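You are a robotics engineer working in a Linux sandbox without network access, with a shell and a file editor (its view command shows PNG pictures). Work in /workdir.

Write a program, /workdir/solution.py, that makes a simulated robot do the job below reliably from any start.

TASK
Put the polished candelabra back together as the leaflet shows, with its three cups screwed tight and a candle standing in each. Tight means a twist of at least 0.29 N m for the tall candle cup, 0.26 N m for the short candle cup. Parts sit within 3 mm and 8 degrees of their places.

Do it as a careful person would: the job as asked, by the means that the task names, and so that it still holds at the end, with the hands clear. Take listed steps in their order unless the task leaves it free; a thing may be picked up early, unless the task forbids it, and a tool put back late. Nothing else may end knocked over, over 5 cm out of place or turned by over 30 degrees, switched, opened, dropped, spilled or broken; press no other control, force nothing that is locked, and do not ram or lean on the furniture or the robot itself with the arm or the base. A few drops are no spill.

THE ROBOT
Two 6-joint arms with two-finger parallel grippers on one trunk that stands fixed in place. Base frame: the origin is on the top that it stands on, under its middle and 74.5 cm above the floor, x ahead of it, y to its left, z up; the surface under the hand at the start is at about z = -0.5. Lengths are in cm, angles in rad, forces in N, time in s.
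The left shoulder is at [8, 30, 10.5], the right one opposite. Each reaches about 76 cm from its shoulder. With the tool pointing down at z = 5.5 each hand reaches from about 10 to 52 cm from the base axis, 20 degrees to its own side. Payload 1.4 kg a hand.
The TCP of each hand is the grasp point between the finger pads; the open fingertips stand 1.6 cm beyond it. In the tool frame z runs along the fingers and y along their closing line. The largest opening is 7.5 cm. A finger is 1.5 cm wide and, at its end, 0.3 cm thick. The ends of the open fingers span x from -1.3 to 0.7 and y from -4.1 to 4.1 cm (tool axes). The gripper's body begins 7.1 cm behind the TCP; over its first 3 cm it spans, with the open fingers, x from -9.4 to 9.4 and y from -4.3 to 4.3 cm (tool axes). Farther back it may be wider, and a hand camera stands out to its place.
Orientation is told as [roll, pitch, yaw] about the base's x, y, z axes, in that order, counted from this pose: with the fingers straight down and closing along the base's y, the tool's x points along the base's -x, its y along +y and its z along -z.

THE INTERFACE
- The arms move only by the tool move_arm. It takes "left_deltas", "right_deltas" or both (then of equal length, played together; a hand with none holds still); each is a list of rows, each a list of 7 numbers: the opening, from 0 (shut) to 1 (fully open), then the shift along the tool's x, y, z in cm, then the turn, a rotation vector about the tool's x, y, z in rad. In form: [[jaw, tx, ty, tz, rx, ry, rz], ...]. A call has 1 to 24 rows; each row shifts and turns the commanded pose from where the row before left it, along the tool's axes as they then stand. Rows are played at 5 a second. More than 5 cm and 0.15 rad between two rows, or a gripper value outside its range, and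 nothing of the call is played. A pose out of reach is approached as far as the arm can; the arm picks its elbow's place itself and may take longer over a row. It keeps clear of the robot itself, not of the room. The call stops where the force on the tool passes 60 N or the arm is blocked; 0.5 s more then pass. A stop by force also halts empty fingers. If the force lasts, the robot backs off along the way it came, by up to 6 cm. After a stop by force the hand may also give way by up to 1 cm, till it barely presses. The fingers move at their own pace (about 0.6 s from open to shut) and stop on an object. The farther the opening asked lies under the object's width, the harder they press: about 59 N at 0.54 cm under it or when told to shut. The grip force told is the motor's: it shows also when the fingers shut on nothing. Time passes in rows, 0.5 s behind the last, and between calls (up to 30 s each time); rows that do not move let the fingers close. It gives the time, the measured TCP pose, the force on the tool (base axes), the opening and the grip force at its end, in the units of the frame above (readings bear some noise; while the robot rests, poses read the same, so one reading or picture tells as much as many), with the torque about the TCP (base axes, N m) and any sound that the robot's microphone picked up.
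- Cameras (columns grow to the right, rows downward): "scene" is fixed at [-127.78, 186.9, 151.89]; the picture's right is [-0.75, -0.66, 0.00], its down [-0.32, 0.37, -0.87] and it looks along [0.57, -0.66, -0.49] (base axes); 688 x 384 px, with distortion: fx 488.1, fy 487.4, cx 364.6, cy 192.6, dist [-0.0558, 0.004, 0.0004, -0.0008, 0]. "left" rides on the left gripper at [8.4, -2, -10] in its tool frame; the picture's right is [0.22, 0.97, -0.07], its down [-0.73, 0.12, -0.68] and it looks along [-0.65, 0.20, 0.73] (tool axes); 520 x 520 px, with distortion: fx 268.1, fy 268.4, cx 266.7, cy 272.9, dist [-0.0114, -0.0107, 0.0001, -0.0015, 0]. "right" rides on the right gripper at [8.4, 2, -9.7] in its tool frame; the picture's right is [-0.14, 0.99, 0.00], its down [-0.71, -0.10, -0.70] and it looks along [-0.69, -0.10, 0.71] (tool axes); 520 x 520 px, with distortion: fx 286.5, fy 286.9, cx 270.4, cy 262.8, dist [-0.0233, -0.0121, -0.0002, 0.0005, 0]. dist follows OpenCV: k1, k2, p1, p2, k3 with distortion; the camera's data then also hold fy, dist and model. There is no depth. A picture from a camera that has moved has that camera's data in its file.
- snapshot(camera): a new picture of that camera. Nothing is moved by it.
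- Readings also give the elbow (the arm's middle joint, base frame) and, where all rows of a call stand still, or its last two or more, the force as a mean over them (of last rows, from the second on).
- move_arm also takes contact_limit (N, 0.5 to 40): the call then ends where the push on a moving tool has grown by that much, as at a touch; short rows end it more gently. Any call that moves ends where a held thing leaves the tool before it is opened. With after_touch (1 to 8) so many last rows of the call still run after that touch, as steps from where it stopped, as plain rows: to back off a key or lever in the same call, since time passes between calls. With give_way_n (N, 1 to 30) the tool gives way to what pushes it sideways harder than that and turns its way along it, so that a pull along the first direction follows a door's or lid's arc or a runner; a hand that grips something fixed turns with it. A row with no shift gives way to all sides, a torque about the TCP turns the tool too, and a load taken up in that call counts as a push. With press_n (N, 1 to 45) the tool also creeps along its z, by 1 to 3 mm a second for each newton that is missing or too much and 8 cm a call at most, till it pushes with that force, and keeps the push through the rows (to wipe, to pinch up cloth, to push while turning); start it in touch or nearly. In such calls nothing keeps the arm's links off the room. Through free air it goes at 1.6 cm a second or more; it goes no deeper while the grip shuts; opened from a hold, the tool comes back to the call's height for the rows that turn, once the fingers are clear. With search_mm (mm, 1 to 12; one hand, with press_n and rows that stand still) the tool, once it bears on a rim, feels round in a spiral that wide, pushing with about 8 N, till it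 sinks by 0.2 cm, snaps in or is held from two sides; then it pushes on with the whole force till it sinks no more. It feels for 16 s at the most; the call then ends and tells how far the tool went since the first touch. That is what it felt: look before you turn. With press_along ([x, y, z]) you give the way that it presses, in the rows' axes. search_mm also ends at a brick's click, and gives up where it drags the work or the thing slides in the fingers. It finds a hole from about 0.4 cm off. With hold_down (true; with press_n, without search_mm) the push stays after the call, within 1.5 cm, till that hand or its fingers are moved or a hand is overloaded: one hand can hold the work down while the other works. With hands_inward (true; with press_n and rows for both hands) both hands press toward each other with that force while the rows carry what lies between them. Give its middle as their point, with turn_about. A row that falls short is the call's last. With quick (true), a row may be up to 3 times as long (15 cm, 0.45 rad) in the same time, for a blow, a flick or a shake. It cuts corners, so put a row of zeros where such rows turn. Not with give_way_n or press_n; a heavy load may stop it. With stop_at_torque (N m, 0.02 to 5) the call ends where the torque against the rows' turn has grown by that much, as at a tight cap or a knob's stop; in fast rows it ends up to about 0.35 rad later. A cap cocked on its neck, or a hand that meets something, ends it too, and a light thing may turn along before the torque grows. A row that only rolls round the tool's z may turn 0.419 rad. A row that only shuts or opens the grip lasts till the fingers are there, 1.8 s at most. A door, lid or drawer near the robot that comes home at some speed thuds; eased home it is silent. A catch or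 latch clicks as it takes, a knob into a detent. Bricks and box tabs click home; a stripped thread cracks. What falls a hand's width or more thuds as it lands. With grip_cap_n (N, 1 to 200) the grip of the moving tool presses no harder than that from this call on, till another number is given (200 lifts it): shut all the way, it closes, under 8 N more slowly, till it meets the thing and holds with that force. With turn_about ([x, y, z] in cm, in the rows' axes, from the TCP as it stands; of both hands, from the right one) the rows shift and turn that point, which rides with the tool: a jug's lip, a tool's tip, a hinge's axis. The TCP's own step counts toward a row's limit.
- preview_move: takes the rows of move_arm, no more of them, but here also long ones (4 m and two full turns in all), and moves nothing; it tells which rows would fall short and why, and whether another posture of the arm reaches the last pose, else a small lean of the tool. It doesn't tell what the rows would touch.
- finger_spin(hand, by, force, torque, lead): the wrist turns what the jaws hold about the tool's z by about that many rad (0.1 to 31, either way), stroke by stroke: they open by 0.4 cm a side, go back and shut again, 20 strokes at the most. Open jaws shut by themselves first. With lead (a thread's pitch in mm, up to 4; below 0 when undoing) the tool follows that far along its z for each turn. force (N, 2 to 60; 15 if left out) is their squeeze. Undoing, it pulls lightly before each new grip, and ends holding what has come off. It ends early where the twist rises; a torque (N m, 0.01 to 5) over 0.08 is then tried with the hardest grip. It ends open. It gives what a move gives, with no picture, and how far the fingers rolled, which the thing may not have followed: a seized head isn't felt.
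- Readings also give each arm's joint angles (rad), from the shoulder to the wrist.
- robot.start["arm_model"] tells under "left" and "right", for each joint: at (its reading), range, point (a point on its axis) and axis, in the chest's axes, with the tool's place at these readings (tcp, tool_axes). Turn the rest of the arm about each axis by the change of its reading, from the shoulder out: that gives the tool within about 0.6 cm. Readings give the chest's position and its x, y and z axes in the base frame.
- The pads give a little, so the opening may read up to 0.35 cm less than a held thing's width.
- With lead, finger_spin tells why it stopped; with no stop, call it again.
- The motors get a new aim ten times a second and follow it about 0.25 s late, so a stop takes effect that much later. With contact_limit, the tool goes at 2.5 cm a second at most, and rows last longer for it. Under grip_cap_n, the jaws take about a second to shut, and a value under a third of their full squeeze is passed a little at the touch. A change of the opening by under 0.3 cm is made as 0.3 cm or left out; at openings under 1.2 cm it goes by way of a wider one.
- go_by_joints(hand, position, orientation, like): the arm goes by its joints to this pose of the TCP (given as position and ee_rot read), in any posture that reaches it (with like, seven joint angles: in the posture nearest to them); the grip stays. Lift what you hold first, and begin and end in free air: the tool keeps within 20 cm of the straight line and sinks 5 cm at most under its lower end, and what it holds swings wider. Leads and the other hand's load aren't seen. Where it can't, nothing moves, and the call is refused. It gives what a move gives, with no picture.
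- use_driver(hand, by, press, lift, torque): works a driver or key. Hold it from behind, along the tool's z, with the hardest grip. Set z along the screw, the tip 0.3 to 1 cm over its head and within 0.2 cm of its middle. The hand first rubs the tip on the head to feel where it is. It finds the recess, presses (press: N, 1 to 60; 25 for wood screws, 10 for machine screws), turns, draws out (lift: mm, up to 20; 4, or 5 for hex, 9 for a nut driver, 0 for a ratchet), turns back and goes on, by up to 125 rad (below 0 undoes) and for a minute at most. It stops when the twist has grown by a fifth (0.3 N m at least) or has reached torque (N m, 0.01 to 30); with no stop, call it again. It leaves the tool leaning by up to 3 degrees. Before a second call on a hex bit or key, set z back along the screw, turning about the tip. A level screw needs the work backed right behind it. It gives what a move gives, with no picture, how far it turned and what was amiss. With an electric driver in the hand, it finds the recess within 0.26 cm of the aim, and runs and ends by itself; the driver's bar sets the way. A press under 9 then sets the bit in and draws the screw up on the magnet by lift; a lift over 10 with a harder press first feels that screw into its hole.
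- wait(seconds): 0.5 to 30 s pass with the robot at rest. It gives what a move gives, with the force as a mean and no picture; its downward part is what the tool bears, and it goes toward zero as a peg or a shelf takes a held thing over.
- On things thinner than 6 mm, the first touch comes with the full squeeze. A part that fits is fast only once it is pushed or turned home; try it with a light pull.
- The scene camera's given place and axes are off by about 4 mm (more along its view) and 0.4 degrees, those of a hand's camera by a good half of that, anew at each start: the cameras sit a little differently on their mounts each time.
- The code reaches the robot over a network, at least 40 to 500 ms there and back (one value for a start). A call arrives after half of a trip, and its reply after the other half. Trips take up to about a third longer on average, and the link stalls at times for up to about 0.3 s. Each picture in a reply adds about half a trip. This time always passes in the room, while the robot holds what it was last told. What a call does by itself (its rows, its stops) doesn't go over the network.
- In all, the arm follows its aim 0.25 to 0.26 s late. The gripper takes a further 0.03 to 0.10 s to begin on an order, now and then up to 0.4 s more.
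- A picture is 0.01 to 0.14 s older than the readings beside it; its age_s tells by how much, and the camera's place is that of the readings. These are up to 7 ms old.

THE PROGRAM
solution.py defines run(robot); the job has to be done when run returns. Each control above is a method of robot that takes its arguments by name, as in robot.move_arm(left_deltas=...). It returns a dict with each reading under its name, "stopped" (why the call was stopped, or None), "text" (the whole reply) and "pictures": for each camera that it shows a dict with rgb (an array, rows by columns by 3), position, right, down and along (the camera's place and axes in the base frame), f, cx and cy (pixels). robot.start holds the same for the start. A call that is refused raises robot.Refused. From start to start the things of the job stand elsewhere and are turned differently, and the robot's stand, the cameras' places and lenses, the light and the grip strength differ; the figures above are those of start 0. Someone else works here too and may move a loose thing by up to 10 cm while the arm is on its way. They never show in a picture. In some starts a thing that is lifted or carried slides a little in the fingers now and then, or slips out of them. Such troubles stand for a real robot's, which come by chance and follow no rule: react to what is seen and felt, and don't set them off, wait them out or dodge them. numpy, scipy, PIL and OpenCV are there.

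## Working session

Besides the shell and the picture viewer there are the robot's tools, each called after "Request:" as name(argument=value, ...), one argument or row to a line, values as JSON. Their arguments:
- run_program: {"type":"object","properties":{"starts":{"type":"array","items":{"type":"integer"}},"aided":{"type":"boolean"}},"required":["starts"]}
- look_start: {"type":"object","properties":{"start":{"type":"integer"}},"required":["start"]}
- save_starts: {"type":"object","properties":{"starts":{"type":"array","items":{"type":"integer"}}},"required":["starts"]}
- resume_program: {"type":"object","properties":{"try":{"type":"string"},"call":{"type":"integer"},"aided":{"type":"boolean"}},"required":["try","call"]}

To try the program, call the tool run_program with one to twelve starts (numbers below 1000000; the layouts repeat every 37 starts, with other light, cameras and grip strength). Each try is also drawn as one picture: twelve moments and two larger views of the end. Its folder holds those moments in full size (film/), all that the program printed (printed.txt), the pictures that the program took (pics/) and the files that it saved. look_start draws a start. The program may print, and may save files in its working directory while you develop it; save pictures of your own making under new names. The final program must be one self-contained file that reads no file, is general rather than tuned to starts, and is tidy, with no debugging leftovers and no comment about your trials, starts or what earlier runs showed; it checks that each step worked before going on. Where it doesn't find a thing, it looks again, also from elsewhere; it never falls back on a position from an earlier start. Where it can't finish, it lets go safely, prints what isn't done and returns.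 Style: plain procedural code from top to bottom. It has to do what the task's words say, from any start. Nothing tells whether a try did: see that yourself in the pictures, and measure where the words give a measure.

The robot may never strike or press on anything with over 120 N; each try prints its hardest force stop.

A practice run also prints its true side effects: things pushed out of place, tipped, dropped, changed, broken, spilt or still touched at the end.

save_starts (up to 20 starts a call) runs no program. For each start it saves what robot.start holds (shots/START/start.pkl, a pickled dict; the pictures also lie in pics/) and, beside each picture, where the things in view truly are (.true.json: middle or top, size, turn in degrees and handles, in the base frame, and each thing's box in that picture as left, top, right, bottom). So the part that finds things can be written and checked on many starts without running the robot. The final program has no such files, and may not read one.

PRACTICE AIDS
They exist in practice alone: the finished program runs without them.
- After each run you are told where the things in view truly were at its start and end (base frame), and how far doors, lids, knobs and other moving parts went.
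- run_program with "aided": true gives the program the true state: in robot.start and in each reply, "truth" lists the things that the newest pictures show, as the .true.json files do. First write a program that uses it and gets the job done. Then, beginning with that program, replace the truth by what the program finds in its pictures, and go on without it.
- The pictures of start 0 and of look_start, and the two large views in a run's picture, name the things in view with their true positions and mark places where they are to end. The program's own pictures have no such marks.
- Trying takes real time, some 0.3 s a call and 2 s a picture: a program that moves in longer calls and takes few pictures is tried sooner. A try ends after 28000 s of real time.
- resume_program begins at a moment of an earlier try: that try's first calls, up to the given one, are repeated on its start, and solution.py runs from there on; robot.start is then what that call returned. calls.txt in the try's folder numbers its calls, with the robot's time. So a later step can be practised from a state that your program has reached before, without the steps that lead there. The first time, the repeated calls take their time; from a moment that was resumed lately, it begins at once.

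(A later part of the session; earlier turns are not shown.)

```bash
cd /workdir; cat dev/src/d_models.py dev/src/e_see.py
```

```text
BOARD_HALF, BOARD_THICKNESS = (33.45, 16.25), 0.85
RACK = (16.1, 7.5, 0.0), (32.6, 11.4, 2.35)
PROFILES = {
    'stem': [(1.52, 0), (1.52, 0.45), (1.15, 0.8), (1.62, 1.45), (1.78, 2.05), (1.6, 2.85), (1.2, 3.9), (1.0, 4.9),
             (1.42, 5.35), (1.42, 5.72)],
    'tall cup': [(1.22, 0), (1.22, 0.5), (0.82, 0.95), (0.82, 1.9), (2.36, 2.52), (2.36, 2.76), (1.42, 2.85), (1.42, 4.9),
                 (1.52, 4.97), (1.52, 5.2)],
    'short cup': [(1.03, 0), (1.03, 0.35), (0.75, 0.6), (0.75, 1.15), (1.25, 1.5), (1.42, 1.9), (1.42, 3.5), (1.52, 3.57), (1.52, 3.8)],
    'pan': [(1.66, 0), (2.5, 0.58), (2.5, 1.14)],
}
PAN_BORE, PAN_FLOOR = 2.22, 0.29
BORES = {'stem': [(0.72, 5.72), (0.72, 0)], 'tall cup': [(1.12, 5.2)], 'short cup': [(1.12, 3.8)],
         'pan': [(PAN_BORE, 1.14), (0.3, PAN_FLOOR), (0.3, 0), (1.66, 0)]}
SHAPES = {kind: make_shape(lathe(PROFILES[kind], BRASS), [(circle(*ring), BRASS) for ring in rings]) for kind, rings in BORES.items()}
BANDS = [0, 2.8, 3.8, 4.9, 5.88, 7.02, 7.97, 8.93, 9.85]
SHAPES['candle'] = make_shape([lathe([(1, BANDS[k]), (1, BANDS[k + 1])], RED if k % 2 else WAX)[0] for k in range(8)]
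                              + lathe([(1, 9.85), (0.4, 11.48)], WAX))
SHAPES['board'] = make_shape(block(*RACK, WOOD), [(rectangle(32.33, 15.09, 0.13), WOOD)], spacing=1.0)

COLLAR_TOP, SQUARE_TOP, ROD_TOP = 3.08, 9.7, 11.18
SHAPES['foot'] = make_shape(
    block((-5.3, -5.3, 0), (5.3, 5.3, 1.38), DARK)
    + lathe([(4.45, 1.38), (4.45, 1.72), (3.23, 2.47), (1.78, 2.77), (1.78, COLLAR_TOP)], BRASS)
    + block((-0.47, -0.47, COLLAR_TOP), (0.47, 0.47, SQUARE_TOP), STEEL) + lathe([(0.37, SQUARE_TOP), (0.37, ROD_TOP)], STEEL))

HUB_HALF, HUB_TOP, STUD_X, STUD_TOP = 1.35, 1.12, 8.4, 2.49
SCROLL = np.array([[x, 1.6 * np.sin(2 * np.pi * (x - 1.15) / 6.4), 0.55] for x in (1.3, 2, 2.5, 3, 3.5, 5.2, 5.7, 6.2, 6.7, 7.4)])
SHAPES['arm'] = make_shape(
    block((-HUB_HALF, -HUB_HALF, 0), (HUB_HALF, HUB_HALF, HUB_TOP), BRASS)
    + [piece for s in (1, -1) for piece in tube(SCROLL * [s, s, 1], 0.41, BRASS)
       + lathe([(1.1, 0), (1.41, 0.45), (1.41, HUB_TOP)], BRASS, s * STUD_X)
       + lathe([(0.24, HUB_TOP), (0.24, STUD_TOP)], STEEL, s * STUD_X)],
    [(rectangle(0.525, 0.525, HUB_TOP), BRASS)])

SHAPES['ground'] = make_shape(
    block((-33.45, -16.25, -9), (33.45, 16.25, 0), WOOD) + block((-99, -99, -30), (99, 99, -BOARD_THICKNESS), WOOD), spacing=50)
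SHAPES['leaflet'] = make_shape(
    [(np.array([[x, y, z] for x in (-21, 21) for y, z in ((0, 0.45), (15.0, 26.6), (19.3, 0))]), PAPER)], spacing=1.0)

# The hands keep out of these zones beside the board, where other things lie and stand.
SHAPES['fence'] = make_shape(block((42, -32, -1), (80, 3, 6.5), WOOD) + block((-99, -60, -1), (-53, 60, 60), WOOD), spacing=50)
SHAPES['mast'] = make_shape(lathe([(5.6, 0), (5.4, 7), (3.7, 8), (3.3, 12)], DARK) + tube([(0, 0, 10), (-4, 0, 45)], 2.2, DARK),
                            spacing=50)
SHAPES['plate'] = make_shape(block((-3.75, -11, 0), (3.75, 11, 1.1), DARK), spacing=0.5)
SHAPES['plinth'] = make_shape(block((-3.75, -11, -2), (3.75, 11, 5.3), DARK), spacing=50)
SHAPES['column'] = make_shape(tube([(0, 0, 0), (0, 0, 12)], 4.3, DARK), spacing=50)
FINGER = [(np.array([[0.7, 0, 1.5], [-0.5, 0, 1.5], [0.7, 0.3, 1.5], [-0.5, 0.3, 1.5], [0.7, 0.8, -1.2], [-3.0, 0.7, -1.2],
                     [0.7, 0.2, -6.0], [0.7, 1.2, -6.0], [-7.5, 0.2, -6.0], [-7.5, 1.2, -6.0]]), DARK),
          (np.array([[0.7, 0.1, -1.2], [0.7, 0.8, -1.2], [-2.5, 0.5, -1.2], [0.7, 2.4, -5.2], [0.7, 2.4, -7.3],
                     [0.7, 0.3, -7.3], [-4.0, 2.4, -7.3], [-4.0, 0.3, -7.3]]), DARK)]
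FINGER += block((-9.4, 0.2, -6.0), (-5.0, 1.4, -4.5), DARK)
SHAPES['finger'] = make_shape(FINGER, spacing=3)
SHAPES['palm'] = make_shape(block((-9.4, -4.4, -10), (0.9, 4.4, -6.3), DARK) + tube([(-4.4, 0, -10), (-4.4, 0, -20)], 3.6, DARK)
                            + tube([(-2, 0, -11.5), (9, 0, -11.5)], 1.5, DARK), spacing=3)


# ---------------------------------------------------------------- fitting shapes to pictures

WHITE, WOOD_YELLOW = {}, {}
RANDOM = np.random.default_rng(0)


def leeway(sideways, upward, lean=1e-4, yaw=1e-4, size=1e-4):
    """How far a fit may move a thing."""
    return np.array([sideways, sideways, upward, lean, lean, yaw, size])


def hand_things(p, R, width):
    """A hand, as things that hide others."""
    return [make_thing('palm', p, R)] + [make_thing('finger', p + R[:, 1] * s * width / 2, R * [1, s, 1]) for s in (1, -1)]


def cast(origin, directions, things):
    """How far rays go till they meet one of the things, and the material there (-1 for none)."""
    distance, material = np.full(len(directions), np.inf), np.full(len(directions), -1)
    for thing in things:
        shape = SHAPES[thing['kind']]
        o, d = to_local(thing, origin), directions @ thing['R']
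        near = np.nonzero(norm(np.cross(d, shape['middle'] - o)) < shape['radius'])[0]
        if len(near) == 0:
            continue
        slope = (shape['planes'][:, :3] @ d[near].T).astype(np.float32) + 1e-12
        t = -(shape['planes'] @ np.r_[o, 1]).astype(np.float32)[:, None] / slope
        enter = np.maximum.reduceat(np.where(slope < 0, t, 0), shape['starts'])
        leave = np.minimum.reduceat(np.where(slope > 0, t, np.inf), shape['starts'])
        met = enter < leave
        if thing['kind'] == 'pan':
            # Rays go on into a pan's hollow.
            spots = o + enter[0][:, None] * d[near]
            enter = np.where((norm(spots[:, :2]) < PAN_BORE) & (spots[:, 2] > 1), leave - 0.3, enter)
        enter = np.where(met, enter * thing['size'], np.inf)
        closer = enter.min(0) < distance[near]
        distance[near[closer]] = enter.min(0)[closer]
        material[near[closer]] = shape['materials'][enter.argmin(0)[closer]]
    return distance, material


def sample(image, pixels):
    flat = pixels.reshape(-1, 2).astype(np.float32)
    padded = np.resize(flat, (len(flat) // 1000 + 1, 1000, 2))
    values = cv2.remap(image, padded, None, cv2.INTER_LINEAR)
    return values.reshape((-1,) + image.shape[2:])[:len(flat)].reshape(pixels.shape[:-1] + image.shape[2:]).astype(np.float32)


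def tints(view):
    """How yellow and how red each pixel is."""
    r, g, b = cv2.split((cv2.GaussianBlur(view['rgb'].astype(np.float32), (0, 0), 0.6) + 4) / WHITE[view['hand']])
    return np.log((r + g) / (2 * b)), np.log(r / g)


def ramp(values, low, high):
    return np.clip((values - low) / (high - low), 0, 1)


def mark_open(view, things):
    """Notes where none of the things hides the picture."""
    rows, columns = view['rgb'].shape[:2]
    v, u = np.mgrid[4:rows:8, 4:columns:8]
    directions = rays(view, np.c_[u.ravel(), v.ravel()]) @ view['R'].T
    hidden = cast(view['p'], directions, things)[1].reshape(u.shape) >= 0
    view['open'] = (cv2.resize(hidden.astype(np.float32), (columns, rows)) == 0).astype(np.uint8)


def mark_colours(view):
    """Notes where the picture surely shows brass, and how much it looks like brass and like the candles' red."""
    yellow, red = tints(view)
    wood = WOOD_YELLOW[view['hand']]
    band = ramp(red - 0.55 * yellow, 0.15, 0.4)
    brass = ramp(yellow, wood + 0.06, wood + 0.26) * (1 - band)
    brassy = 0.6 * brass + 0.4 * ramp(yellow, 0.3 * wood, wood + 0.06) * (1 - band)
    for name, share in ('brass', brass), ('red', band), ('hues', np.dstack([brassy, band])):
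        view[name] = (255 * share).astype(np.uint8)


def part_outline(view, thing, others, around):
    """The points of a thing's outline that a view shows, with their outward normals and the contrast in hue across them."""
    shape = SHAPES[thing['kind']]
    facing = shape['faces'] @ np.r_[to_local(thing, view['p']), 1] > 0
    index = np.nonzero(facing[:, 0] != facing[:, 1])[0]
    points = to_world(thing, shape['points'][index])
    pixels, depth = project(view, points)
    inside = (depth > 2) & (pixels > 6).all(1) & (pixels < np.array(view['rgb'].shape[1::-1]) - 7).all(1)
    if around is not None:
        inside &= norm(points - around[0]) < around[1]
    index, points, pixels = index[inside], points[inside], pixels[inside]
    along = project(view, points + shape['steps'][index] @ thing['R'].T)[0] - pixels
    outward = project(view, points + 0.05 * shape['outward'][index] @ thing['R'].T)[0] - pixels
    normals = unit(along[:, ::-1] * [1, -1])
    normals *= np.where((normals * outward).sum(1) < 0, -1, 1)[:, None]
    distance, behind = cast(view['p'], rays(view, pixels + 0.8 * normals) @ view['R'].T, others + view['hands'])
    material, mark = shape['material'][index], shape['mark'][index]
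    seen = (distance > norm(points - view['p']) - 0.25 * (1 + mark)) & (mark | (behind != material))
    contrast = ~mark[:, None] * (1.0 * np.equal.outer(material, [BRASS, RED]) - np.equal.outer(behind, [BRASS, RED]))
    contrast /= np.maximum(np.abs(contrast).sum(1, keepdims=True), 1)
    return {'points': points[seen], 'pixels': pixels[seen], 'normals': normals[seen], 'contrast': contrast[seen],
            'length': np.minimum(norm(along[seen]), 5)}


def load_of(thing):
    """The things that ride on a thing; its 'load' holds them in its own frame."""
    return [dict(part, p=to_world(thing, part['p']), R=thing['R'] @ part['R']) for part in thing.get('load', ())]


def outline(view, thing, others, around=None):
    """The outline of a thing together with its load."""
    parts = [thing] + load_of(thing)
    edges = [part_outline(view, part, parts + others, around) for part in parts]
    return {key: np.concatenate([edge[key] for edge in edges]) for key in edges[0]}


def edge_scores(view, edge, reach):
    """How much the picture looks like the thing's edge at steps across its outline."""
    offsets = np.arange(-reach - 2.5, reach + 2.6, 0.5)
    pixels = edge['pixels'][:, None] + offsets[:, None] * edge['normals'][:, None]
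    colour = sample(view['rgb'], pixels)
    change = norm(colour[:, 6:-4] - colour[:, 4:-6])
    hue = ndimage.uniform_filter1d((sample(view['hues'], pixels) / 255 * edge['contrast'][:, None]).sum(2), 3, axis=1)
    change *= np.where(edge['contrast'].any(1)[:, None], 0.25 + 0.75 * np.clip(hue[:, 1:-9] - hue[:, 9:-1], 0, 1), 1)
    return offsets[5:-5], (change / (change.max(1, keepdims=True) + 5)) ** 2


def fit(thing, views, others, spread, reaches=(8, 4, 3), around=None, prior=None):
    """Moves a thing till its outline lies on the views' edges."""
    start, thing = prior or thing, dict(thing)
    trust = 1 / np.asarray(spread, float) ** 2
    for reach in reaches:
        pivot = middle_of(thing)
        slopes, scores, weights = [], [], []
        for view in views:
            edge = outline(view, thing, list(others), around)
            if len(edge['points']) < 5:
                continue
            offsets, score = edge_scores(view, edge, reach)
            moved = project(view, edge['points'][:, None] + 1e-3 * np.eye(3))[0] - edge['pixels'][:, None]
            push, lever = (moved * edge['normals'][:, None]).sum(2) / 1e-3, edge['points'] - pivot
            slopes.append(np.c_[push, np.cross(lever, push), (lever * push).sum(1)])
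            scores.append(score)
            weights.append(edge['length'] / 5)
        if not slopes:
            break
        J, scores, weights = np.vstack(slopes), np.vstack(scores), np.concatenate(weights)
        gone = np.r_[pivot - middle_of(start), turn_vector(thing['R'] @ start['R'].T), thing['size'] / start['size'] - 1]
        x = np.zeros(7)
        for blur in np.geomspace(reach / 1.5, max(0.8, reach / 5), 8):
            pull = scores * np.exp(-0.5 * ((offsets - (J @ x)[:, None]) / blur) ** 2)
            mass = pull.sum(1) + 1e-9
            w = weights * mass / (mass + 1) / blur ** 2
            x = np.linalg.solve(J.T @ (J * w[:, None]) + np.diag(trust), J.T @ (w * (pull @ offsets) / mass) - trust * gone)
        R = turn(x[3:6])
        thing.update(p=pivot + x[:3] + (1 + x[6]) * R @ (thing['p'] - pivot), R=R @ thing['R'], size=thing['size'] * (1 + x[6]))
    return thing


def likeness(thing, views, others=()):
    """The share of a thing's outline that the views bear out."""
    found, total = 0.0, 10.0
    for view in views:
        edge = outline(view, thing, list(others))
        if len(edge['points']) >= 5:
            offsets, scores = edge_scores(view, edge, 5)
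            sharp = ramp(scores[:, np.abs(offsets) <= 1].max(1), 0.15, 0.65)
            inside, outside = (sample(view['hues'], edge['pixels'] + step * edge['normals']) / 255 for step in (-1.5, 3))
            contrast = ramp((edge['contrast'] * (inside - outside)).sum(1), 0.1, 0.5)
            agree = np.where(edge['contrast'].any(1), (sharp + contrast) / 2, sharp)
            found += edge['length'] @ agree
            total += edge['length'].sum()
    return found / total


def pinpoint(thing, views, others, point, radius, reaches):
    """Fits a thing's place around a point in each view alone, so that no view's depth counts.

    Gives the thing where the lines of sight come closest, and the shifts of the cameras that would make them meet.
    """
    sights = unit(point - np.array([view['p'] for view in views]))
    across = np.eye(3) - sights[:, :, None] * sights[:, None]
    spread = leeway(0.02 * reaches[0], 0.02 * reaches[0])
    seen = [A @ (fit(thing, [view], others, spread, reaches, (point, radius))['p'] - thing['p']) for A, view in zip(across, views)]
    shift = np.linalg.solve(across.sum(0) + 0.02 * np.eye(3), np.sum(seen, 0))
    return dict(thing, p=thing['p'] + shift), across @ shift - seen


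def find_again(thing, views, others, spread, good=0.7):
    """Fits a thing that may have slid or turned a little. Gives it with its likeness."""
    best = fit(thing, views, others, spread, (10, 6, 3, 2))
    rating = likeness(best, views, others)
    for _ in range(16 if rating < good else 0):
        change = RANDOM.normal(size=7) * spread
        pivot, R = middle_of(thing), turn(change[3:6])
        guess = dict(thing, p=pivot + change[:3] + R @ (thing['p'] - pivot), R=R @ thing['R'])
        other = fit(guess, views, others, spread, (12, 8, 5, 3, 2), prior=thing)
        if likeness(other, views, others) > rating + 0.06:
            best, rating = other, likeness(other, views, others)
    return best, rating
```

```bash
cd /workdir; cat dev/src/f_find.py dev/src/g_room.py
```

```text
# ---------------------------------------------------------------- finding things

def seen_values(view, image, points):
    """An image's values at points in the room; nan where the view does not show them."""
    pixels, depth = project(view, points)
    return np.where((depth > 2) & (sample(view['open'], pixels) > 0), sample(image, pixels), np.nan)


def mean_seen(views, images, points, doubt=0.01):
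    total, count = np.zeros(points.shape[:-1]), np.zeros(points.shape[:-1])
    for view, image in zip(views, images):
        values = seen_values(view, image, points)
        total += np.nan_to_num(values)
        count += np.isfinite(values)
    return total / (count + doubt)


def find_board(views):
    """Finds the green board, and from it the colours in which each camera shows grey and wood."""
    for hand in SIDE:
        own = [view for view in views if view['hand'] == hand]
        grey = np.median([view['rgb'][view['open'] == 0].mean(0) + 4 for view in own], 0)
        WHITE[hand] = (grey / grey[1]).astype(np.float32)
    yellows = [tints(view)[0] for view in views]
    x, y = np.mgrid[5:62:0.5, -60:60:0.5]
    top = np.stack([x, y, 0 * x + 0.3], -1)
    green = mean_seen(views, [(tints(view)[1] < -0.04).astype(np.uint8) for view in views], top) > 0.5
    labels, _ = ndimage.label(ndimage.binary_opening(green, iterations=2))
    mat = labels == np.bincount(labels.ravel())[1:].argmax() + 1
    centre, sides, angle = cv2.minAreaRect(np.c_[x[mat], y[mat]].astype(np.float32))
    yaw = wrap(np.radians(angle) + (np.pi / 2 if sides[0] > sides[1] else 0), np.pi) - np.pi / 2
    board = make_thing('board', [*centre, 0.3], about(2, yaw), max(sides) / 64.2)
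    local = to_local(board, top)
    table = ((np.abs(local[..., 0]) > 35) | (local[..., 1] < -18)) & (np.abs(local[..., 0]) < 43) & (local[..., 1] < 14) & (x > 11)
    for hand in SIDE:
        WOOD_YELLOW[hand] = np.nanpercentile([seen_values(view, yellow, top[table])
                                              for view, yellow in zip(views, yellows) if view['hand'] == hand], 65)
    for view in views:
        mark_colours(view)
    return fit(board, views, [], leeway(2, 2, 0.05, 0.1, 0.05), (10, 6, 3))


def level_frame(board, views):
    """Turns the calibrated frame about the board's middle till the board lies level in it."""
    R = swing(board['R'][:, 2], UP)
    for hand, error in ERROR.items():
        error[18:21] = R @ (shoulder(hand) + error[18:21] - board['p']) + board['p'] - shoulder(hand)
        error[21:] = turn_vector(R @ turn(error[21:]))
    for view in views:
        place_view(view, view['play'])
    board['R'] = R @ board['R']


def find_leaflet(views, board):
    tries = [make_thing('leaflet', to_world(board, [x, BOARD_HALF[1] + 2.2, -BOARD_THICKNESS]), board['R']) for x in range(-18, 19, 2)]
    return max((fit(guess, views, [], leeway(1, 0.02, yaw=0.02), (10, 5, 3)) for guess in tries),
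               key=lambda leaflet: likeness(leaflet, views))


# How far the axis of each kind leans when it rests on a level surface.
RESTS = {'stem': (0, 96, 180), 'tall cup': (0, 66, 110, 180), 'short cup': (0, 82, 180), 'pan': (0, 180), 'arm': (0, 139),
         'candle': (0, 90), 'foot': (0,)}
CELL = 0.4


def resting_turns(kind):
    if kind == 'arm':
        return [about(2, yaw) @ about(0, np.radians(lean)) for lean in RESTS[kind]
                for yaw in np.radians(np.arange(0, 360 if lean else 180, 4))]
    counts = {lean: 4 * (kind == 'foot') or (1 if lean % 180 == 0 else 32 if kind == 'candle' else 16) for lean in RESTS[kind]}
    whole = np.pi / 2 if kind == 'foot' else 2 * np.pi
    return [about(2, whole * k / count) @ about(1, np.radians(lean)) for lean, count in counts.items() for k in range(count)]


def resting(kind, R, spot, size):
    """A thing that rests with its middle over a spot."""
    shape = SHAPES[kind]
    return make_thing(kind, spot - size * np.r_[(R @ shape['middle'])[:2], (shape['points'] @ R[2]).min()], R, size)


@cache
def body_and_halo(kind):
    """Points inside a shape, and points just around it."""
    shape = SHAPES[kind]
    points = shape['middle'] + (shape['half'] + 1) * np.random.default_rng(0).uniform(-1, 1, (6000, 3))
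    distance = distance_to([make_thing(kind, [0, 0, 0], np.eye(3))], points)
    if kind == 'foot':
        distance[(np.abs(points[:, 2] - 2.2) > 0.9) & (distance < 0)] = 0.5
    return points[distance < -0.1][:80], points[(distance > 0.3) & (distance < 0.9)][:120]


def nearest_views(views, point, count=5):
    showing = [view for view in views if np.isfinite(seen_values(view, view['open'], point[None]))[0]]
    return sorted(showing, key=lambda view: norm(view['p'] - point))[:count]


def cell_place(cells):
    return [-6, THINGS['board']['p'][1] - 74, THINGS['board']['p'][2] - 3 * CELL] + CELL * cells


def colour_votes(views, colour):
    """For cells over the table and around the candelabra: the share of the views that show a colour there."""
    votes = np.zeros((205, 330, 52), np.float32)
    floor = cell_place(np.moveaxis(np.mgrid[:205, :330, :1], 0, -1))[:, :, 0]
    table = (floor[..., 0] > 5) & (floor[..., 0] < 66) & (np.abs(to_local(THINGS['board'], floor)[..., 0] - 8) < 55)
    table &= distance_to([THINGS['leaflet'], THINGS['fence']], floor + 2 * UP) > 0.3
    over_foot = norm((floor - THINGS['foot']['p'])[..., :2]) < 13
    for level in range(votes.shape[2]):
        where = table if level < 19 else over_foot
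        votes[where, level] = mean_seen(views, [view[colour] for view in views], floor[where] + level * CELL * UP, 0.5) / 255
    return votes


def guesses(kind, votes):
    """Resting poses, best first, at which a kind of thing would fill the cells that show its colour."""
    board = THINGS['board']
    thick = ndimage.binary_dilation(ndimage.uniform_filter(votes[..., :19], 2).max(2) > 0.3, iterations=2)
    cells = np.argwhere(thick[28:-28, 28:-28]) + 28
    beyond = (np.abs(to_local(board, cell_place(np.c_[cells, 0 * cells[:, 0]]))[:, :2]) - BOARD_HALF).max(1)
    cells = np.vstack([np.c_[cells, np.full(len(cells), level)][where] for level, where in ((1, beyond > -0.5), (3, beyond < 2))])
    if len(cells) == 0:
        return
    things = [resting(kind, R, np.zeros(3), board['size']) for R in resting_turns(kind)]
    strides = np.array(votes.strides) // votes.itemsize
    fill = np.array([[votes.take((cells @ strides)[:, None] + np.rint(to_world(thing, points) / CELL).astype(int) @ strides).mean(1)
                      for points in body_and_halo(kind)] for thing in things])
    rating = fill[:, 0] - fill[:, 1]
    while rating.max() > 0.1:
        near = norm(cells[:, :2] - cells[rating.max(0).argmax(), :2]) * CELL < 2.2
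        best = np.argsort(-rating[:, near].max(1))[:3]
        for k in {0, *best, np.argmin([thing['R'][:2, 2] @ things[best[0]]['R'][:2, 2] for thing in things])}:
            yield dict(things[k], p=things[k]['p'] + cell_place(cells[near][rating[k, near].argmax()]))
        rating[:, near] = 0


def strays(kind, votes, views, others, places):
    """Judged poses, turned any way, at the places that show most of a thing's colour."""
    shape, size = SHAPES[kind], THINGS['board']['size']
    fill = ndimage.uniform_filter(votes ** 2, 5)
    turns = [about(2, 2 * np.pi * k / count) @ about(1, lean)
             for lean, count in zip(np.linspace(0, np.pi, 5), (1, 7, 12, 7, 1)) for k in range(count)]
    for _ in range(places):
        cell = np.array(np.unravel_index(fill.argmax(), fill.shape))
        fill[tuple(slice(max(k - 7, 0), k + 8) for k in cell)] = 0
        tries = [(0, make_thing(kind, cell_place(cell) - size * R @ shape['middle'], R, size)) for R in turns]
        for count in len(turns), 6, 2:
            tries = sorted((judged(guess, views, others, leeway(1.5, 1.5, 0.5, 0.5)) for _, guess in tries[:count]), key=worth)
        yield tries[0]


def judged(guess, views, others, spread=None):
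    """A guess fitted to the views, with a rating that counts against unlikely ways to rest."""
    nearest = nearest_views(views, middle_of(guess))
    if spread is None:
        spread = leeway(1, 0.3, 0.4 if abs(guess['R'][2, 2]) < 0.9 else 0.015, 0.4)
    thing = fit(guess, nearest, others, spread, (7, 4, 2))
    points = to_world(thing, SHAPES[thing['kind']]['points'][::5])
    sunk, afloat = -distance_to([THINGS['ground']], points).min(), distance_to([THINGS['ground']] + others, points).min()
    lean = np.degrees(angle_between(thing['R'][:, 2], UP))
    askew = min(abs(lean - rest) - (7 if rest % 180 else 3) for rest in RESTS[thing['kind']])
    odd = 0.15 * (lean > 127) + 0.1 * ramp(askew, 0, 8) + 0.5 * max(sunk - 0.4, afloat - 0.5, 0)
    return likeness(thing, nearest, others) - odd, thing


def either_way_round(candidate, views, others):
    """A judged thing, or if it lies and fits better so, the same moved lengthwise or turned end for end."""
    thing = candidate[1]
    if abs(thing['R'][2, 2]) > 0.9:
        return candidate
    tries = [dict(thing, R=R, p=middle_of(thing) + R @ (shift * UP - thing['size'] * SHAPES[thing['kind']]['middle']))
             for R in (thing['R'], about(2, np.pi) @ thing['R']) for shift in range(-2, 3)]
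    return min([candidate] + [judged(guess, views, others) for guess in tries], key=worth)


def overlap(a, b):
    return distance_to([a], to_world(b, body_and_halo(b['kind'])[0])).min() < -0.15


def worth(candidate):
    """Sorts judged things, best first. The thin arm never rates as high as the others."""
    return -candidate[0] - 0.2 * (candidate[1]['kind'] == 'arm')


def find_things(views, kinds, known, likely=()):
    """Finds things of the listed kinds: at their likely places, else resting on the table, else lying anyhow."""
    found, missing = [], list(kinds)
    candidates = [judged(guess, views, known) for guess in likely if guess['kind'] in kinds]
    for search, least in ('likely', 0.6), ('resting', 0.73), ('anyhow', 0.45):
        votes = {}
        for view in views if missing else ():
            mark_open(view, view['hands'] + known + found)
        for kind in sorted(set(missing)) if search != 'likely' else ():
            colour = 'red' if kind == 'candle' else 'brass'
            if colour not in votes:
                votes[colour] = colour_votes(views, colour)
            if search == 'resting':
                if DEV.get('no resting') and kind != 'arm': continue  #dev
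                candidates += [judged(guess, views, known + found) for guess in islice(guesses(kind, votes[colour]), 5 * len(missing) + 15)]
            elif kind not in ('arm', 'foot'):
                candidates += strays(kind, votes[colour], views, known + found, min(len(missing) + 3, 7))
        for rating, thing in sorted(candidates, key=worth):
            if rating > 0.45 and -worth((rating, thing)) > least and thing['kind'] in missing and not any(
                    overlap(thing, other) or overlap(other, thing) for other in found):
                rating, thing = either_way_round((rating, thing), views, known + found)
                DEV.setdefault('how', []).append('%s %s %.2f' % (thing['kind'], search, rating))  #dev
                found.append(thing)
                missing.remove(thing['kind'])
    for view in views:
        mark_open(view, view['hands'])
    return found


# ---------------------------------------------------------------- keeping clear

THINGS = {}
HELD = {hand: None for hand in SIDE}
ARM = {hand: {} for hand in SIDE}
PARK = [-0.15, -0.4, 1.2, 1.0, 0, 0]
SHUNNED = []

# The robot keeps its hands, as they are read, out of these.
STAND = [make_thing('mast', [0, 0, 0], np.eye(3))] + [make_thing('plinth', shoulder(hand) * [1, 1, 0], np.eye(3)) for hand in SIDE]

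# Balls (x, y, z, radius) that fill a finger, from its pad outward, and the rest of the hand, in the tool's axes.
FINGER_BALLS = np.array([
    [0.4, 0.15, 1.3, 0.3], [-0.3, 0.15, 1.3, 0.3], [0.4, 0.2, 0.6, 0.3], [-0.3, 0.2, 0.6, 0.3], [-1.0, 0.2, 0.6, 0.3],
    [0.35, 0.3, -0.2, 0.35], [-0.7, 0.3, -0.2, 0.35], [-1.7, 0.3, -0.2, 0.35], [0.3, 0.4, -1.2, 0.45],
    [-1.2, 0.4, -1.2, 0.45], [-2.6, 0.4, -1.2, 0.45], [0.1, 0.65, -2.4, 0.65], [-1.8, 0.6, -2.4, 0.6],
    [-3.7, 0.5, -2.4, 0.5], [-0.2, 0.95, -3.7, 0.95], [-2.6, 0.8, -3.7, 0.8], [-4.9, 0.6, -3.8, 0.6],
    [-0.4, 1.2, -5.4, 1.2], [-3.0, 1.2, -5.4, 1.2], [-6.2, 0.8, -5.0, 0.9], [-8.5, 0.8, -5.5, 1.0]])
HAND_BALLS = np.array([[x, y, -8.4, 2.2] for x in (-7.4, -4.3, -1.2) for y in (-2.7, 0, 2.7)]
                      + [[-4.4, 0, -12.5, 3.6], [-4.4, 0, -16.6, 3.8], [2.5, 0, -11.5, 2.0], [5.5, 0, -11.5, 2.0]])


def all_but(*names):
    return [thing for name, thing in THINGS.items() if name not in names + ('ground',)]


def hand_balls(hand, width, held=None):
    finger = FINGER_BALLS + [0, width / 2, 0, 0]
    balls = [finger, finger * [1, -1, 1, 1], HAND_BALLS, [[*(MOUNT[hand][0] - 1.3 * MOUNT[hand][1][:, 2]), 2.1]]]
    if held:
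        points = SHAPES[held['kind']]['points']
        balls.append(np.c_[to_world(held, points[np.linspace(0, len(points) - 1, 60).astype(int)]), np.zeros(60)])
    return np.vstack(balls)


def link_balls(hand, q):
    """Middles and radii of balls that fill an arm from the shoulder to the wrist."""
    _, R, joints = forward(hand, q)
    j = np.moveaxis(joints + ERROR[hand][18:21], -2, 0)
    motor = -(R @ about(2, -q[..., 5]))[..., 0]
    middles = [j[k] + (j[k + 1] - j[k]) * t for k in (0, 1) for t in (0, 0.2, 0.4, 0.6, 0.8)]
    middles += [j[2], j[3] + 3.5 * motor, j[3] + 6.5 * motor]
    return np.stack(middles, -2), np.array([4.8, 4.1, 3.8, 3.8, 4.6, 6.5, 5.5, 4.6, 4.1, 3.9, 4.4, 3.3, 3.3])


def arm_balls(hand, p, R):
    balls = hand_balls(hand, ARM[hand]['width'], HELD[hand])
    return np.vstack([np.c_[p + balls[:, :3] @ R.T, balls[:, 3]], np.c_[link_balls(hand, link_angles(hand, p, R))]])


def distance_to(things, points, radii=0.0):
    """How far balls are from the nearest of the things; negative inside."""
    flat, radii = points.reshape(-1, 3), np.broadcast_to(radii, points.shape[:-1]).ravel()
    distance = np.full(len(flat), 99.0)
    for thing in things:
        shape = SHAPES[thing['kind']]
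        local = to_local(thing, flat)
        outside = norm(np.maximum(np.abs(local - shape['middle']) - shape['half'], 0))
        near = np.nonzero(outside < radii + 4)[0]
        for some in np.array_split(near, len(near) // 4000 + 1):
            heights = shape['planes'].astype(np.float32) @ np.c_[local[some], np.ones(len(some))].T.astype(np.float32)
            outside[some] = np.min([piece.max(0) for piece in np.split(heights, shape['starts'][1:])], 0)
        distance = np.minimum(distance, outside * thing['size'])
    return (distance - radii).reshape(points.shape[:-1])


def clearance(hand, p, R, width, held=None, ignore=(), low=False):
    """How far an arm stays, at tool poses, from everything, and from the poses that the other arm has claimed.

    With low, the fingertips may come right down to a surface.
    """
    if not 0 < len(p) <= 150:
        return np.concatenate([[]] + [clearance(hand, p[k:k + 150], R[k:k + 150], width, held, ignore, low) for k in range(0, len(p), 150)])
    balls = hand_balls(hand, width, held)
    links, link_radii = link_balls(hand, link_angles(hand, p, R))
    middles = np.concatenate([p[:, None] + balls[:, :3] @ inverse(R), links[:, 3:]], 1)
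    radii = np.broadcast_to(np.r_[balls[:, 3], link_radii[3:]], middles.shape[:2])
    gaps = distance_to([THINGS['ground']], middles, radii)
    if low:
        gaps = np.where(radii < 0.4, 10 * gaps + 1.1, gaps)
    things = [THINGS[name] for name in THINGS.keys() - {'ground', *ignore}]
    things += [dict(THINGS[side + ' plate'], kind='plinth') for side in SIDE]
    gaps = np.minimum(gaps, distance_to(things, middles, radii))
    other = ARM[OTHER[hand]]
    others = np.vstack([arm_balls(OTHER[hand], *pose) for pose in [(other['p'], other['R'])] + other['claims']])
    near = cdist(middles.reshape(-1, 3), others[::-4, :3]).min(1).reshape(gaps.shape) < 22
    apart = (cdist(middles[near], others[:, :3]) - others[:, 3]).min(1, initial=99)
    gaps[near] = np.minimum(gaps[near], apart - radii[near] - 0.7)
    own = (norm(middles[:, 30:len(balls), None] - links[:, None, :9]) - link_radii[:9]).min(2) - balls[30:, 3]
    read_p, read_R, joints = forward(hand, motor_angles(hand, p, R))
    barred = distance_to(STAND, read_p[:, None] + balls[:, :3] @ inverse(read_R), balls[:, 3])
    # With its wrist over the shoulder an arm would swing round.
    outboard = norm((joints[:, 3] - shoulder(hand))[:, :2]) - 6
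    return np.c_[gaps, own, barred, outboard].min(1)


def joint_line(hand, start, goal, step=4.8, step_turn=0.145):
    """Joint angles along a line, so that the tool's steps fit into rows."""
    count = 1
    while True:
        q = np.linspace(start, goal, count + 1)
        p, R, _ = forward(hand, q)
        excess = max(norm(np.diff(p, axis=0)).max() / step, norm(turn_vector(R[1:] @ inverse(R[:-1]))).max() / step_turn)
        if excess <= 1:
            return q[1:]
        count = max(count + 1, int(count * excess))


def plan_way(hand, start, goal, width):
    """Motor angles by way of which an arm gets to a goal well clear of everything."""
    def gaps(q):
        return clearance(hand, *true_pose(hand, q), width, HELD[hand])

    ends = np.array([start, goal])
    end_gaps = gaps(ends)
    corners = np.array([start, goal, mirrored(hand, PARK)])
    p, R, _ = forward(hand, ends)
    for wanted, count in (2.5, 0), (2.5, 50), (1.5, 120), (0.8, 150):
        retreats = backward(hand, p + RANDOM.normal(size=(count // 5, 2, 3)) * 4 + 4 * (UP - R[..., 2]), R).reshape(-1, 6)
        nodes = RANDOM.dirichlet([0.5, 0.5, 0.4], count) @ corners
        nodes += RANDOM.normal(size=(count, 6)) * RANDOM.uniform(0, 0.4, (count, 1))
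        nodes[:, 1:4] -= RANDOM.uniform(0, 1, (count, 1)) * [0.3, 0.15, 0.1]
        nodes = np.clip(np.vstack([corners[2:], retreats, nodes]), JOINT_LOW + [0.1, 0.1, 0.6, 0.1, 0.15, 0.05], JOINT_HIGH - 0.1)
        nodes = np.vstack([ends, nodes[(gaps(nodes) > wanted + 1) & (count > 0)]])
        cost = cdist(nodes, nodes, 'minkowski', w=[3, 3, 3, 1, 1, 1]) + 0.3
        checked = set()
        for _ in range(count + 1):
            before = dijkstra(cost, indices=1, return_predecessors=True)[1]
            way = [0]
            while way[-1] not in (1, -9999):
                way.append(before[way[-1]])
            if way[-1] != 1:
                break
            for i, j in zip(way, way[1:]):
                if (i, j) not in checked:
                    q = joint_line(hand, nodes[i], nodes[j], 1.5, 0.1)
                    needed = np.minimum(wanted, (end_gaps - 0.2 + 6 * cdist(q, ends)).min(1))
                    if (gaps(q) < needed).any():
                        cost[i, j] = cost[j, i] = np.inf
                        break
                    checked.add((i, j))
            else:
                return nodes[way[1:]]
    raise NoWay('there is no free way for the %s arm' % hand)
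```

```bash
cd /workdir; cat dev/src/h_move.py dev/src/i_grip.py
```

```text
# ---------------------------------------------------------------- moving

FULL_OPENING = 7.5


def note_readings(reply):
    for hand, arm in ARM.items():
        arm['q'] = backward(hand, *read_pose(reply, hand))
        arm['p'], arm['R'] = true_pose(hand, arm['q'])
        arm['width'], arm['joints'] = reply[hand + '_gripper_width'], reply[hand + '_joint angles']


def rows_through(hand, angles, opening):
    """The rows that lead an arm from its commanded pose through motor angles."""
    poses = [ARM[hand]['aim'], *zip(*forward(hand, angles)[:2])]
    return {hand + '_deltas': [[float(opening / FULL_OPENING), *((p - last_p) @ last_R).tolist(), *turn_vector(last_R.T @ R).tolist()]
                               for (last_p, last_R), (p, R) in zip(poses, poses[1:])]}


def play(robot, hand, angles, **options):
    """Commands an arm through motor angles, one for each row. Gives the last reply."""
    arm = ARM[hand]
    angles = np.vstack([joint_line(hand, a, b) for a, b in zip([aimed_angles(hand), *angles], angles)])
    for batch in np.array_split(angles, (len(angles) + 23) // 24):
        reply = robot.move_arm(**rows_through(hand, batch, arm['opening']), **options)
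        note_readings(reply)
        arm['aim'] = forward(hand, batch[-1])[:2]
        if reply['stopped'] or 'out of reach' in reply['text']:
            arm['aim'] = read_pose(reply, hand)
            break
    return reply


def sure(reply):
    if reply['stopped']:
        raise Trouble('a move was stopped: %s' % reply['stopped'])


def aimed_angles(hand):
    return backward(hand, *ARM[hand]['aim'])


def sweep(robot, hand, goal):
    """Moves the joints straight to motor angles, and eases in so that the arm does not swing."""
    start = aimed_angles(hand)
    q = np.vstack([start, joint_line(hand, start, goal)])
    sure(play(robot, hand, np.vstack([q[1:-1], q[-1] + np.outer([0.45, 0.12, 0, 0], q[-2] - q[-1])])))


def regain_aim(robot, hand):
    """Rows that fall short shift the commanded pose. If that shows, commands the pose at which the free arm stands."""
    arm = ARM[hand]
    if np.abs(arm['q'] - aimed_angles(hand)).max() > 0.025:
        log('REGAIN', hand, np.degrees(arm['q'] - aimed_angles(hand)))  #dev
        p, R = arm['aim'] = forward(hand, arm['q'])[:2]
        with suppress(robot.Refused):
            note_readings(robot.go_by_joints(hand=hand, position=p.tolist(), like=arm['joints'],
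                                             orientation=Rotation.from_matrix(R @ DOWN).as_euler('xyz').tolist()))


def travel(robot, hand, goal, opening=None):
    """Takes an arm through free air to motor angles. Fingers that hold something stay shut."""
    arm = ARM[hand]
    if HELD[hand] or opening is None:
        opening = arm['opening']
    regain_aim(robot, hand)
    way = plan_way(hand, arm['q'], goal, max(arm['width'], opening))
    arm.update(opening=opening, sag=np.zeros(6))
    for q in way:
        sweep(robot, hand, q)
        regain_aim(robot, hand)
        if np.abs(arm['q'] - q).max() > 0.08:
            raise Trouble('the %s arm did not get where it was sent' % hand)


def follow(robot, hand, p, R, **options):
    """Leads the tool through true poses, one for each row."""
    return play(robot, hand, motor_angles(hand, np.array(p), np.array(R)) + ARM[hand]['sag'], **options)


def glide(robot, hand, p, R, step=1.0, **options):
    """Moves the tool straight to a true pose."""
    arm = ARM[hand]
    rotation = turn_vector(R @ arm['R'].T)
    share = np.linspace(0, 1, int(max(norm(p - arm['p']) / step, norm(rotation) / 0.08)) + 2)[1:, None]
    return follow(robot, hand, arm['p'] + share * (p - arm['p']), turn(share * rotation) @ arm['R'], **options)


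def trim(hand, p, R, gain):
    """Learns by how much the soft joints fall short of a pose that they were sent to."""
    arm = ARM[hand]
    arm['sag'] = np.clip(arm['sag'] + gain * (motor_angles(hand, p, R) - arm['q']), -0.05, 0.05)


def reach(robot, hand, p, R, tolerance):
    """Glides to a pose, and goes on till the readings are there or the hand touches something just short of it."""
    allowed = 1.4
    for gain in 0.8, 0.6, 0.5, 0.5, 0:
        reply = glide(robot, hand, p, R)
        sure(reply)
        miss, touching = ARM[hand]['p'] - p, norm(reply[hand + '_ft_force']) > 14
        if norm(miss * [1, 1, 0.5]) < tolerance + 0.3 * touching:
            break
        if norm(miss) > allowed:
            SHUNNED.append((hand, p, R))
            ARM[hand]['sag'] = np.zeros(6)
            raise Trouble('the %s arm is held back' % hand)
        allowed = max(0.65, 0.7 * norm(miss))
        trim(hand, p, R, gain)


def set_jaws(robot, hand, opening, **options):
    ARM[hand]['opening'] = opening
    return play(robot, hand, [aimed_angles(hand)], **options)


def park(robot, hand):
    if norm(ARM[hand]['q'] - mirrored(hand, PARK)) > 0.1:
        travel(robot, hand, mirrored(hand, PARK))


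def park_both(robot):
    """Either arm may be in the other's way."""
    with suppress(NoWay):
        park(robot, 'left')
    park(robot, 'right')
    park(robot, 'left')


# ---------------------------------------------------------------- looking

def both_hands():
    return [thing for arm in ARM.values() for thing in hand_things(arm['p'], arm['R'], arm['width'])]


def take_view(robot, hand):
    view = make_view(hand, robot.snapshot(camera=hand)['pictures'][hand], ARM[hand]['width'])
    view['hands'] = both_hands()
    mark_open(view, hand_things(*view['tool'], view['width']))
    if WOOD_YELLOW:
        mark_colours(view)
    return view


def both_views(robot, hand='left'):
    return [take_view(robot, hand), take_view(robot, OTHER[hand])]


def viewpoints(hand, target, liking, ignore):
    """A few good motor angles at which a hand's camera sees a point. Liking rates the camera's offsets from it."""
    arm, other, count = ARM[hand], ARM[OTHER[hand]], 16000
    outward = unit(RANDOM.normal(size=(count, 3)))
    outward[:, 2] = np.abs(outward[:, 2]) - 0.1
    outward = unit(outward)
    offsets = outward * RANDOM.uniform(11, 30, (count, 1))
    spots = unit(np.c_[RANDOM.uniform(-0.45, 0.45, count), RANDOM.uniform(-0.55, -0.25, count), np.ones(count)])
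    sight = spots @ MOUNT[hand][1].T
    R = turn(outward * RANDOM.uniform(-np.pi, np.pi, (count, 1))) @ turn(
        unit(np.cross(outward, sight)) * angle_between(sight, -outward)[:, None])
    p = target + offsets - R @ MOUNT[hand][0]
    q = backward(hand, p, R)
    rating = np.where(joint_margin(hand, p, R) > 0.06, liking(offsets) - 0.25 * norm(q - arm['q']), -np.inf)
    best = np.argsort(-rating)[:np.isfinite(rating).sum()]
    screens = hand_things(other['p'], other['R'], other['width']) + [t for name, t in THINGS.items() if name not in ignore]
    best = best[cast(target, outward[best], screens)[0] > norm(offsets[best])][:900]
    best = best[clearance(hand, p[best], R[best], FULL_OPENING) > 2.0][:200]
    goals = motor_angles(hand, p[best], R[best])
    straight = np.ones(len(best), bool)
    for share in np.linspace(0.96, 0.3, 12):
        straight[straight] = clearance(hand, *true_pose(hand, arm['q'] + share * (goals[straight] - arm['q'])), FULL_OPENING) > 1.9
    return [*goals[np.argsort(-rating[best] - 1.5 * straight)[:1]], *goals[straight][:2], *goals[:60:20]]


def look_at(robot, hand, target, liking, ignore):
    """Brings a hand's camera to a good place to see a point, if there is one."""
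    for goal in viewpoints(hand, target, liking, ignore):
        with suppress(NoWay):
            return travel(robot, hand, goal, FULL_OPENING)


# ---------------------------------------------------------------- choosing grips

STEM_TOP, CUP_DEPTH, THREAD = COLLAR_TOP + 5.72, 2.1, 0.43

# The leaflet's steps: the kind of part, what carries it, its seat there, and how far it goes down onto or into that.
STEPS = {
    'stem': ('stem', 'foot', (0, 0, COLLAR_TOP), ROD_TOP - COLLAR_TOP),
    'arm': ('arm', 'foot', (0, 0, STEM_TOP), ROD_TOP - STEM_TOP),
    'tall cup': ('tall cup', 'foot', (0, 0, STEM_TOP + HUB_TOP), ROD_TOP - STEM_TOP - HUB_TOP),
    'left pan': ('pan', 'arm', (-STUD_X, 0, HUB_TOP), STUD_TOP - HUB_TOP),
    'right pan': ('pan', 'arm', (STUD_X, 0, HUB_TOP), STUD_TOP - HUB_TOP),
    'left cup': ('short cup', 'arm', (-STUD_X, 0, HUB_TOP + PAN_FLOOR), STUD_TOP - HUB_TOP - PAN_FLOOR),
    'right cup': ('short cup', 'arm', (STUD_X, 0, HUB_TOP + PAN_FLOOR), STUD_TOP - HUB_TOP - PAN_FLOOR),
    'left candle': ('candle', 'left cup', (0, 0, 3.8 - CUP_DEPTH), CUP_DEPTH),
    'middle candle': ('candle', 'tall cup', (0, 0, 5.2 - CUP_DEPTH), CUP_DEPTH),
    'right candle': ('candle', 'right cup', (0, 0, 3.8 - CUP_DEPTH), CUP_DEPTH),
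}
HELD_DOWN_BY = {'stem': 'arm', 'arm': 'tall cup', 'left pan': 'left cup', 'right pan': 'right cup'}
MOUNTED, TIGHTENED = set(), set()

# A grip: the height on the part's axis where it is held, the x and z of the pads that come there, the width there,
# a drawback, the tilt about the closing line (0 is along the axis; more brings the camera down) and that line's own slope.
TILTS = np.arange(-3.1, 3.15, 0.1)
ACROSS = {'stem': [(2.2, -0.1, 0.4, 3.5, 0)], 'arm': [(0.95, 0.15, 1.0, 2.7, 0)], 'arm end': [(0.75, 0.15, 1.0, 2.7, 0)],
          'tall cup': [(4.5, -0.25, 0.6, 2.9, 0), (2.65, -0.1, 0.4, 4.7, 0.4)], 'pan': [(0.95, 0.15, 1.0, 5.0, 0)],
          'short cup': [(2.9, -0.25, 0.6, 2.9, 0), (2.9, 0, 0.8, 2.9, 0.4), (0.4, 0, 1.0, 2.1, 2.5)],
          'candle': [(6.5, -0.2, 0.2, 2.0, 0), (6.0, 0, 0.9, 2.0, 0.4), (9.0, 0, 0.9, 2.0, 2), (1.2, 0, 0.9, 2.0, 2)]}
LENGTHWISE = {'stem': (2.86, 0, 0.8, 5.72, 0.4), 'tall cup': (2.6, 0, 0.8, 5.2, 0.4), 'short cup': (1.9, 0, 0.8, 3.8, 0.4),
              'arm': (0.56, 0, 1.3, 1.3, 0.4)}
GRIPS = {kind: np.array([[*waist, tilt, 0] for waist in waists for tilt in TILTS]
                        + [[*LENGTHWISE[kind], 0, s * np.pi / 2] for s in (1, -1) if kind in LENGTHWISE])
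         for kind, waists in ACROSS.items()}
WIDTH, DRAWBACK, TILT = 3, 4, 5
AROUND = np.radians(np.arange(0, 360, 10))
ON_EDGE = {'pan': 85, 'arm': 50}
HOVER, SLANT, SPARE, LEAST_SPARE, SHUT = 5.0, 3.0, 1.6, 0.7, -0.5


def seat(name):
    """The part of a step as it is to sit."""
    kind, carrier, place, _ = STEPS[name]
    return dict(THINGS[carrier], kind=kind, p=to_world(THINGS[carrier], place))


def entry_depth(name):
    return STEPS[name][3] * THINGS['foot']['size']


def grip_poses(thing, around, grips):
    """Tool poses that hold a thing with grips, turned around its axis."""
    height, x, z, _, _, tilt, slope = np.moveaxis(np.asarray(grips, float), -1, 0)
    R = thing['R'] @ about(2, around) @ about(0, slope) @ about(1, -tilt) @ DOWN
    return to_world(thing, height[..., None] * UP) - R[..., 0] * x[..., None] - R[..., 2] * z[..., None], R


def way_out(R, slant=0):
    """A direction in which open fingers slide past what lies between them: the steepest, or one slanted back along them."""
    return unit(UP - R[..., 1] * R[..., 2:, 1] - slant * R[..., 2])


def rate_poses(hand, p, R, widths, lift, bodies=(), ignore=(), slant=0):
    """How well an arm can come down to tool poses and close on the bodies there; -inf where it cannot."""
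    way, slope = way_out(R, slant), np.abs(R[:, 2, 1])
    margin = np.minimum(joint_margin(hand, p, R), joint_margin(hand, p + lift * way, R))
    rating = np.full(len(p), -np.inf)
    for width in np.unique(widths):
        good = np.nonzero((margin > 0.03) & (slope < 0.8) & (widths == width))[0]
        balls = hand_balls(hand, width + 0.5)
        good = good[distance_to(bodies, p[good, None] + balls[:, :3] @ inverse(R[good]), balls[:, 3]).min(1) > 0]
        gap = np.full(len(good), 1.4)
        for height in np.linspace(0, lift, 3):
            if len(good):
                gap = np.minimum(gap, clearance(hand, p[good] + height * way[good], R[good], width + LEAST_SPARE,
                                                ignore=ignore, low=True))
                good, gap = good[gap > 0.05], gap[gap > 0.05]
        rating[good] = 2 * np.log(gap / 1.4) + np.log(np.minimum(margin[good], 0.2) / 0.2)
    for shunned_hand, shunned_p, shunned_R in SHUNNED:
        rating -= 4 * (shunned_hand == hand) * (norm(p - shunned_p) < 3) * (norm(norm(R - shunned_R)) < 0.6)
    return rating - 3 * slope - 0.05 * norm(link_angles(hand, p, R)[:, 4:])


def turns_around(thing):
    return np.array([0, np.pi]) if thing['kind'] == 'arm' else AROUND + heading(thing['R'][2])


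def rate_grips(hand, thing, lift, name, slant=0):
    """Ratings of all grips (rows) and turns (columns) for a thing that stands in for the named one."""
    grips = GRIPS[thing['kind']]
    k, around = grid(np.arange(len(grips)), turns_around(thing))
    body = THINGS['arm'] if thing['kind'] == 'arm end' else thing
    rating = rate_poses(hand, *grip_poses(thing, around, grips[k]), grips[k, WIDTH] * thing['size'], lift, [body], [name], slant)
    return (rating - grips[k, DRAWBACK]).reshape(len(grips), -1)


def stopovers(name, thing, count):
    """Ways to set a thing down on roomy spots of the board: upright, lying, or on an edge from where it tips upright."""
    places = to_world(THINGS['board'], np.c_[tuple(grid(np.arange(-26, 27, 2), np.arange(-10, 9, 2), [0]))])
    room = distance_to(all_but(name), places + UP)
    spots = []
    while len(spots) < count and room.max() > 2.5:
        spots.append(places[room.argmax()])
        room[norm(places - spots[-1]) < 10] = 0
    kind, yaws = thing['kind'], about(2, np.radians(np.arange(0, 360, 30)))
    turns = list(yaws[:6 if kind == 'arm' else 1])
    if thing['R'][2, 2] < (-0.3 if kind in ON_EDGE else 0.9):
        turns += list(yaws @ about(0, np.radians(ON_EDGE.get(kind, RESTS[kind][1]))))
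    ways = [resting(kind, R, spot, thing['size']) for R in turns for spot in spots]
    return [way for way in ways if distance_to(all_but(name), to_world(way, body_and_halo(kind)[0])).min() > 0.8]


def is_allowed(robot, hand, path, R, opening):
    """Asks the robot whether it lets a hand go along some points."""
    first, *rest = motor_angles(hand, path, np.tile(R, (len(path), 1, 1)))
    angles = np.vstack([np.linspace(aimed_angles(hand), first, 9)[1:], *rest])
    return 'fall short' not in robot.preview_move(**rows_through(hand, angles, min(opening, FULL_OPENING)))['text']


def plan_fetch(robot, name):
    """The hand, turn, grip and way out for a step's part, and where to set it down first if the grip does not serve its seat."""
    def ratings(thing, lift=HOVER, slant=0):
        return np.array([rate_grips(hand, thing, lift, name, slant) for hand in SIDE])

    part = THINGS[name]
    grips, turns, steep = GRIPS[part['kind']], turns_around(part), ratings(part)
    here = np.maximum(steep, ratings(part, slant=SLANT) - 1 if steep.max() < -3 else steep)
    slants = SLANT * (here > steep)
    # With a tilt near 0.6 the hand's camera sees the gap between the part and its seat.
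    awkward = np.abs(grips[:, TILT] - 0.6)
    spots, onward = [None], [ratings(seat(name), entry_depth(name) + 2).max(2) - 0.8 * awkward - 8 * np.maximum(awkward - 0.5, 0)]
    for _ in range(300):
        if len(spots) == 1 and (here.max(2) + onward[0]).max() < here.max() - 1.5:
            for spot in stopovers(name, part, 4):
                between = ratings(spot).max(2)
                spots.append(spot)
                onward.append(between + grips[:, DRAWBACK] + max((between + onward[0]).max(), -12) - 1.3)
        total = here + np.max(onward, 0)[..., None]
        if total.max() == -np.inf:
            break
        side, k, j = np.unravel_index(total.argmax(), total.shape)
        hand, (p, R) = list(SIDE)[side], grip_poses(part, turns[j], grips[k])
        way = way_out(R, slants[side, k, j])
        if is_allowed(robot, hand, p + np.outer([HOVER, -0.2], way), R, grips[k, WIDTH] + SPARE):
            stopover = spots[np.argmax(onward, 0)[side, k]]; DEV['rating'] = total.max(); log('plan', name, hand, grips[k], '%.1f here %.1f' % (total.max(), here[side, k, j]), 'slant', slants[side, k, j], 'refused', _, stopover and (stopover['p'], stopover['R'][:, 2]))  #dev
            return hand, turns[j], grips[k], way, spots[np.argmax(onward, 0)[side, k]]
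        here[side, max(k - 2, 0):k + 3, max(j - 1, 0):j + 2] -= 0.15
        here[side, k, j] = -np.inf
    return None
```

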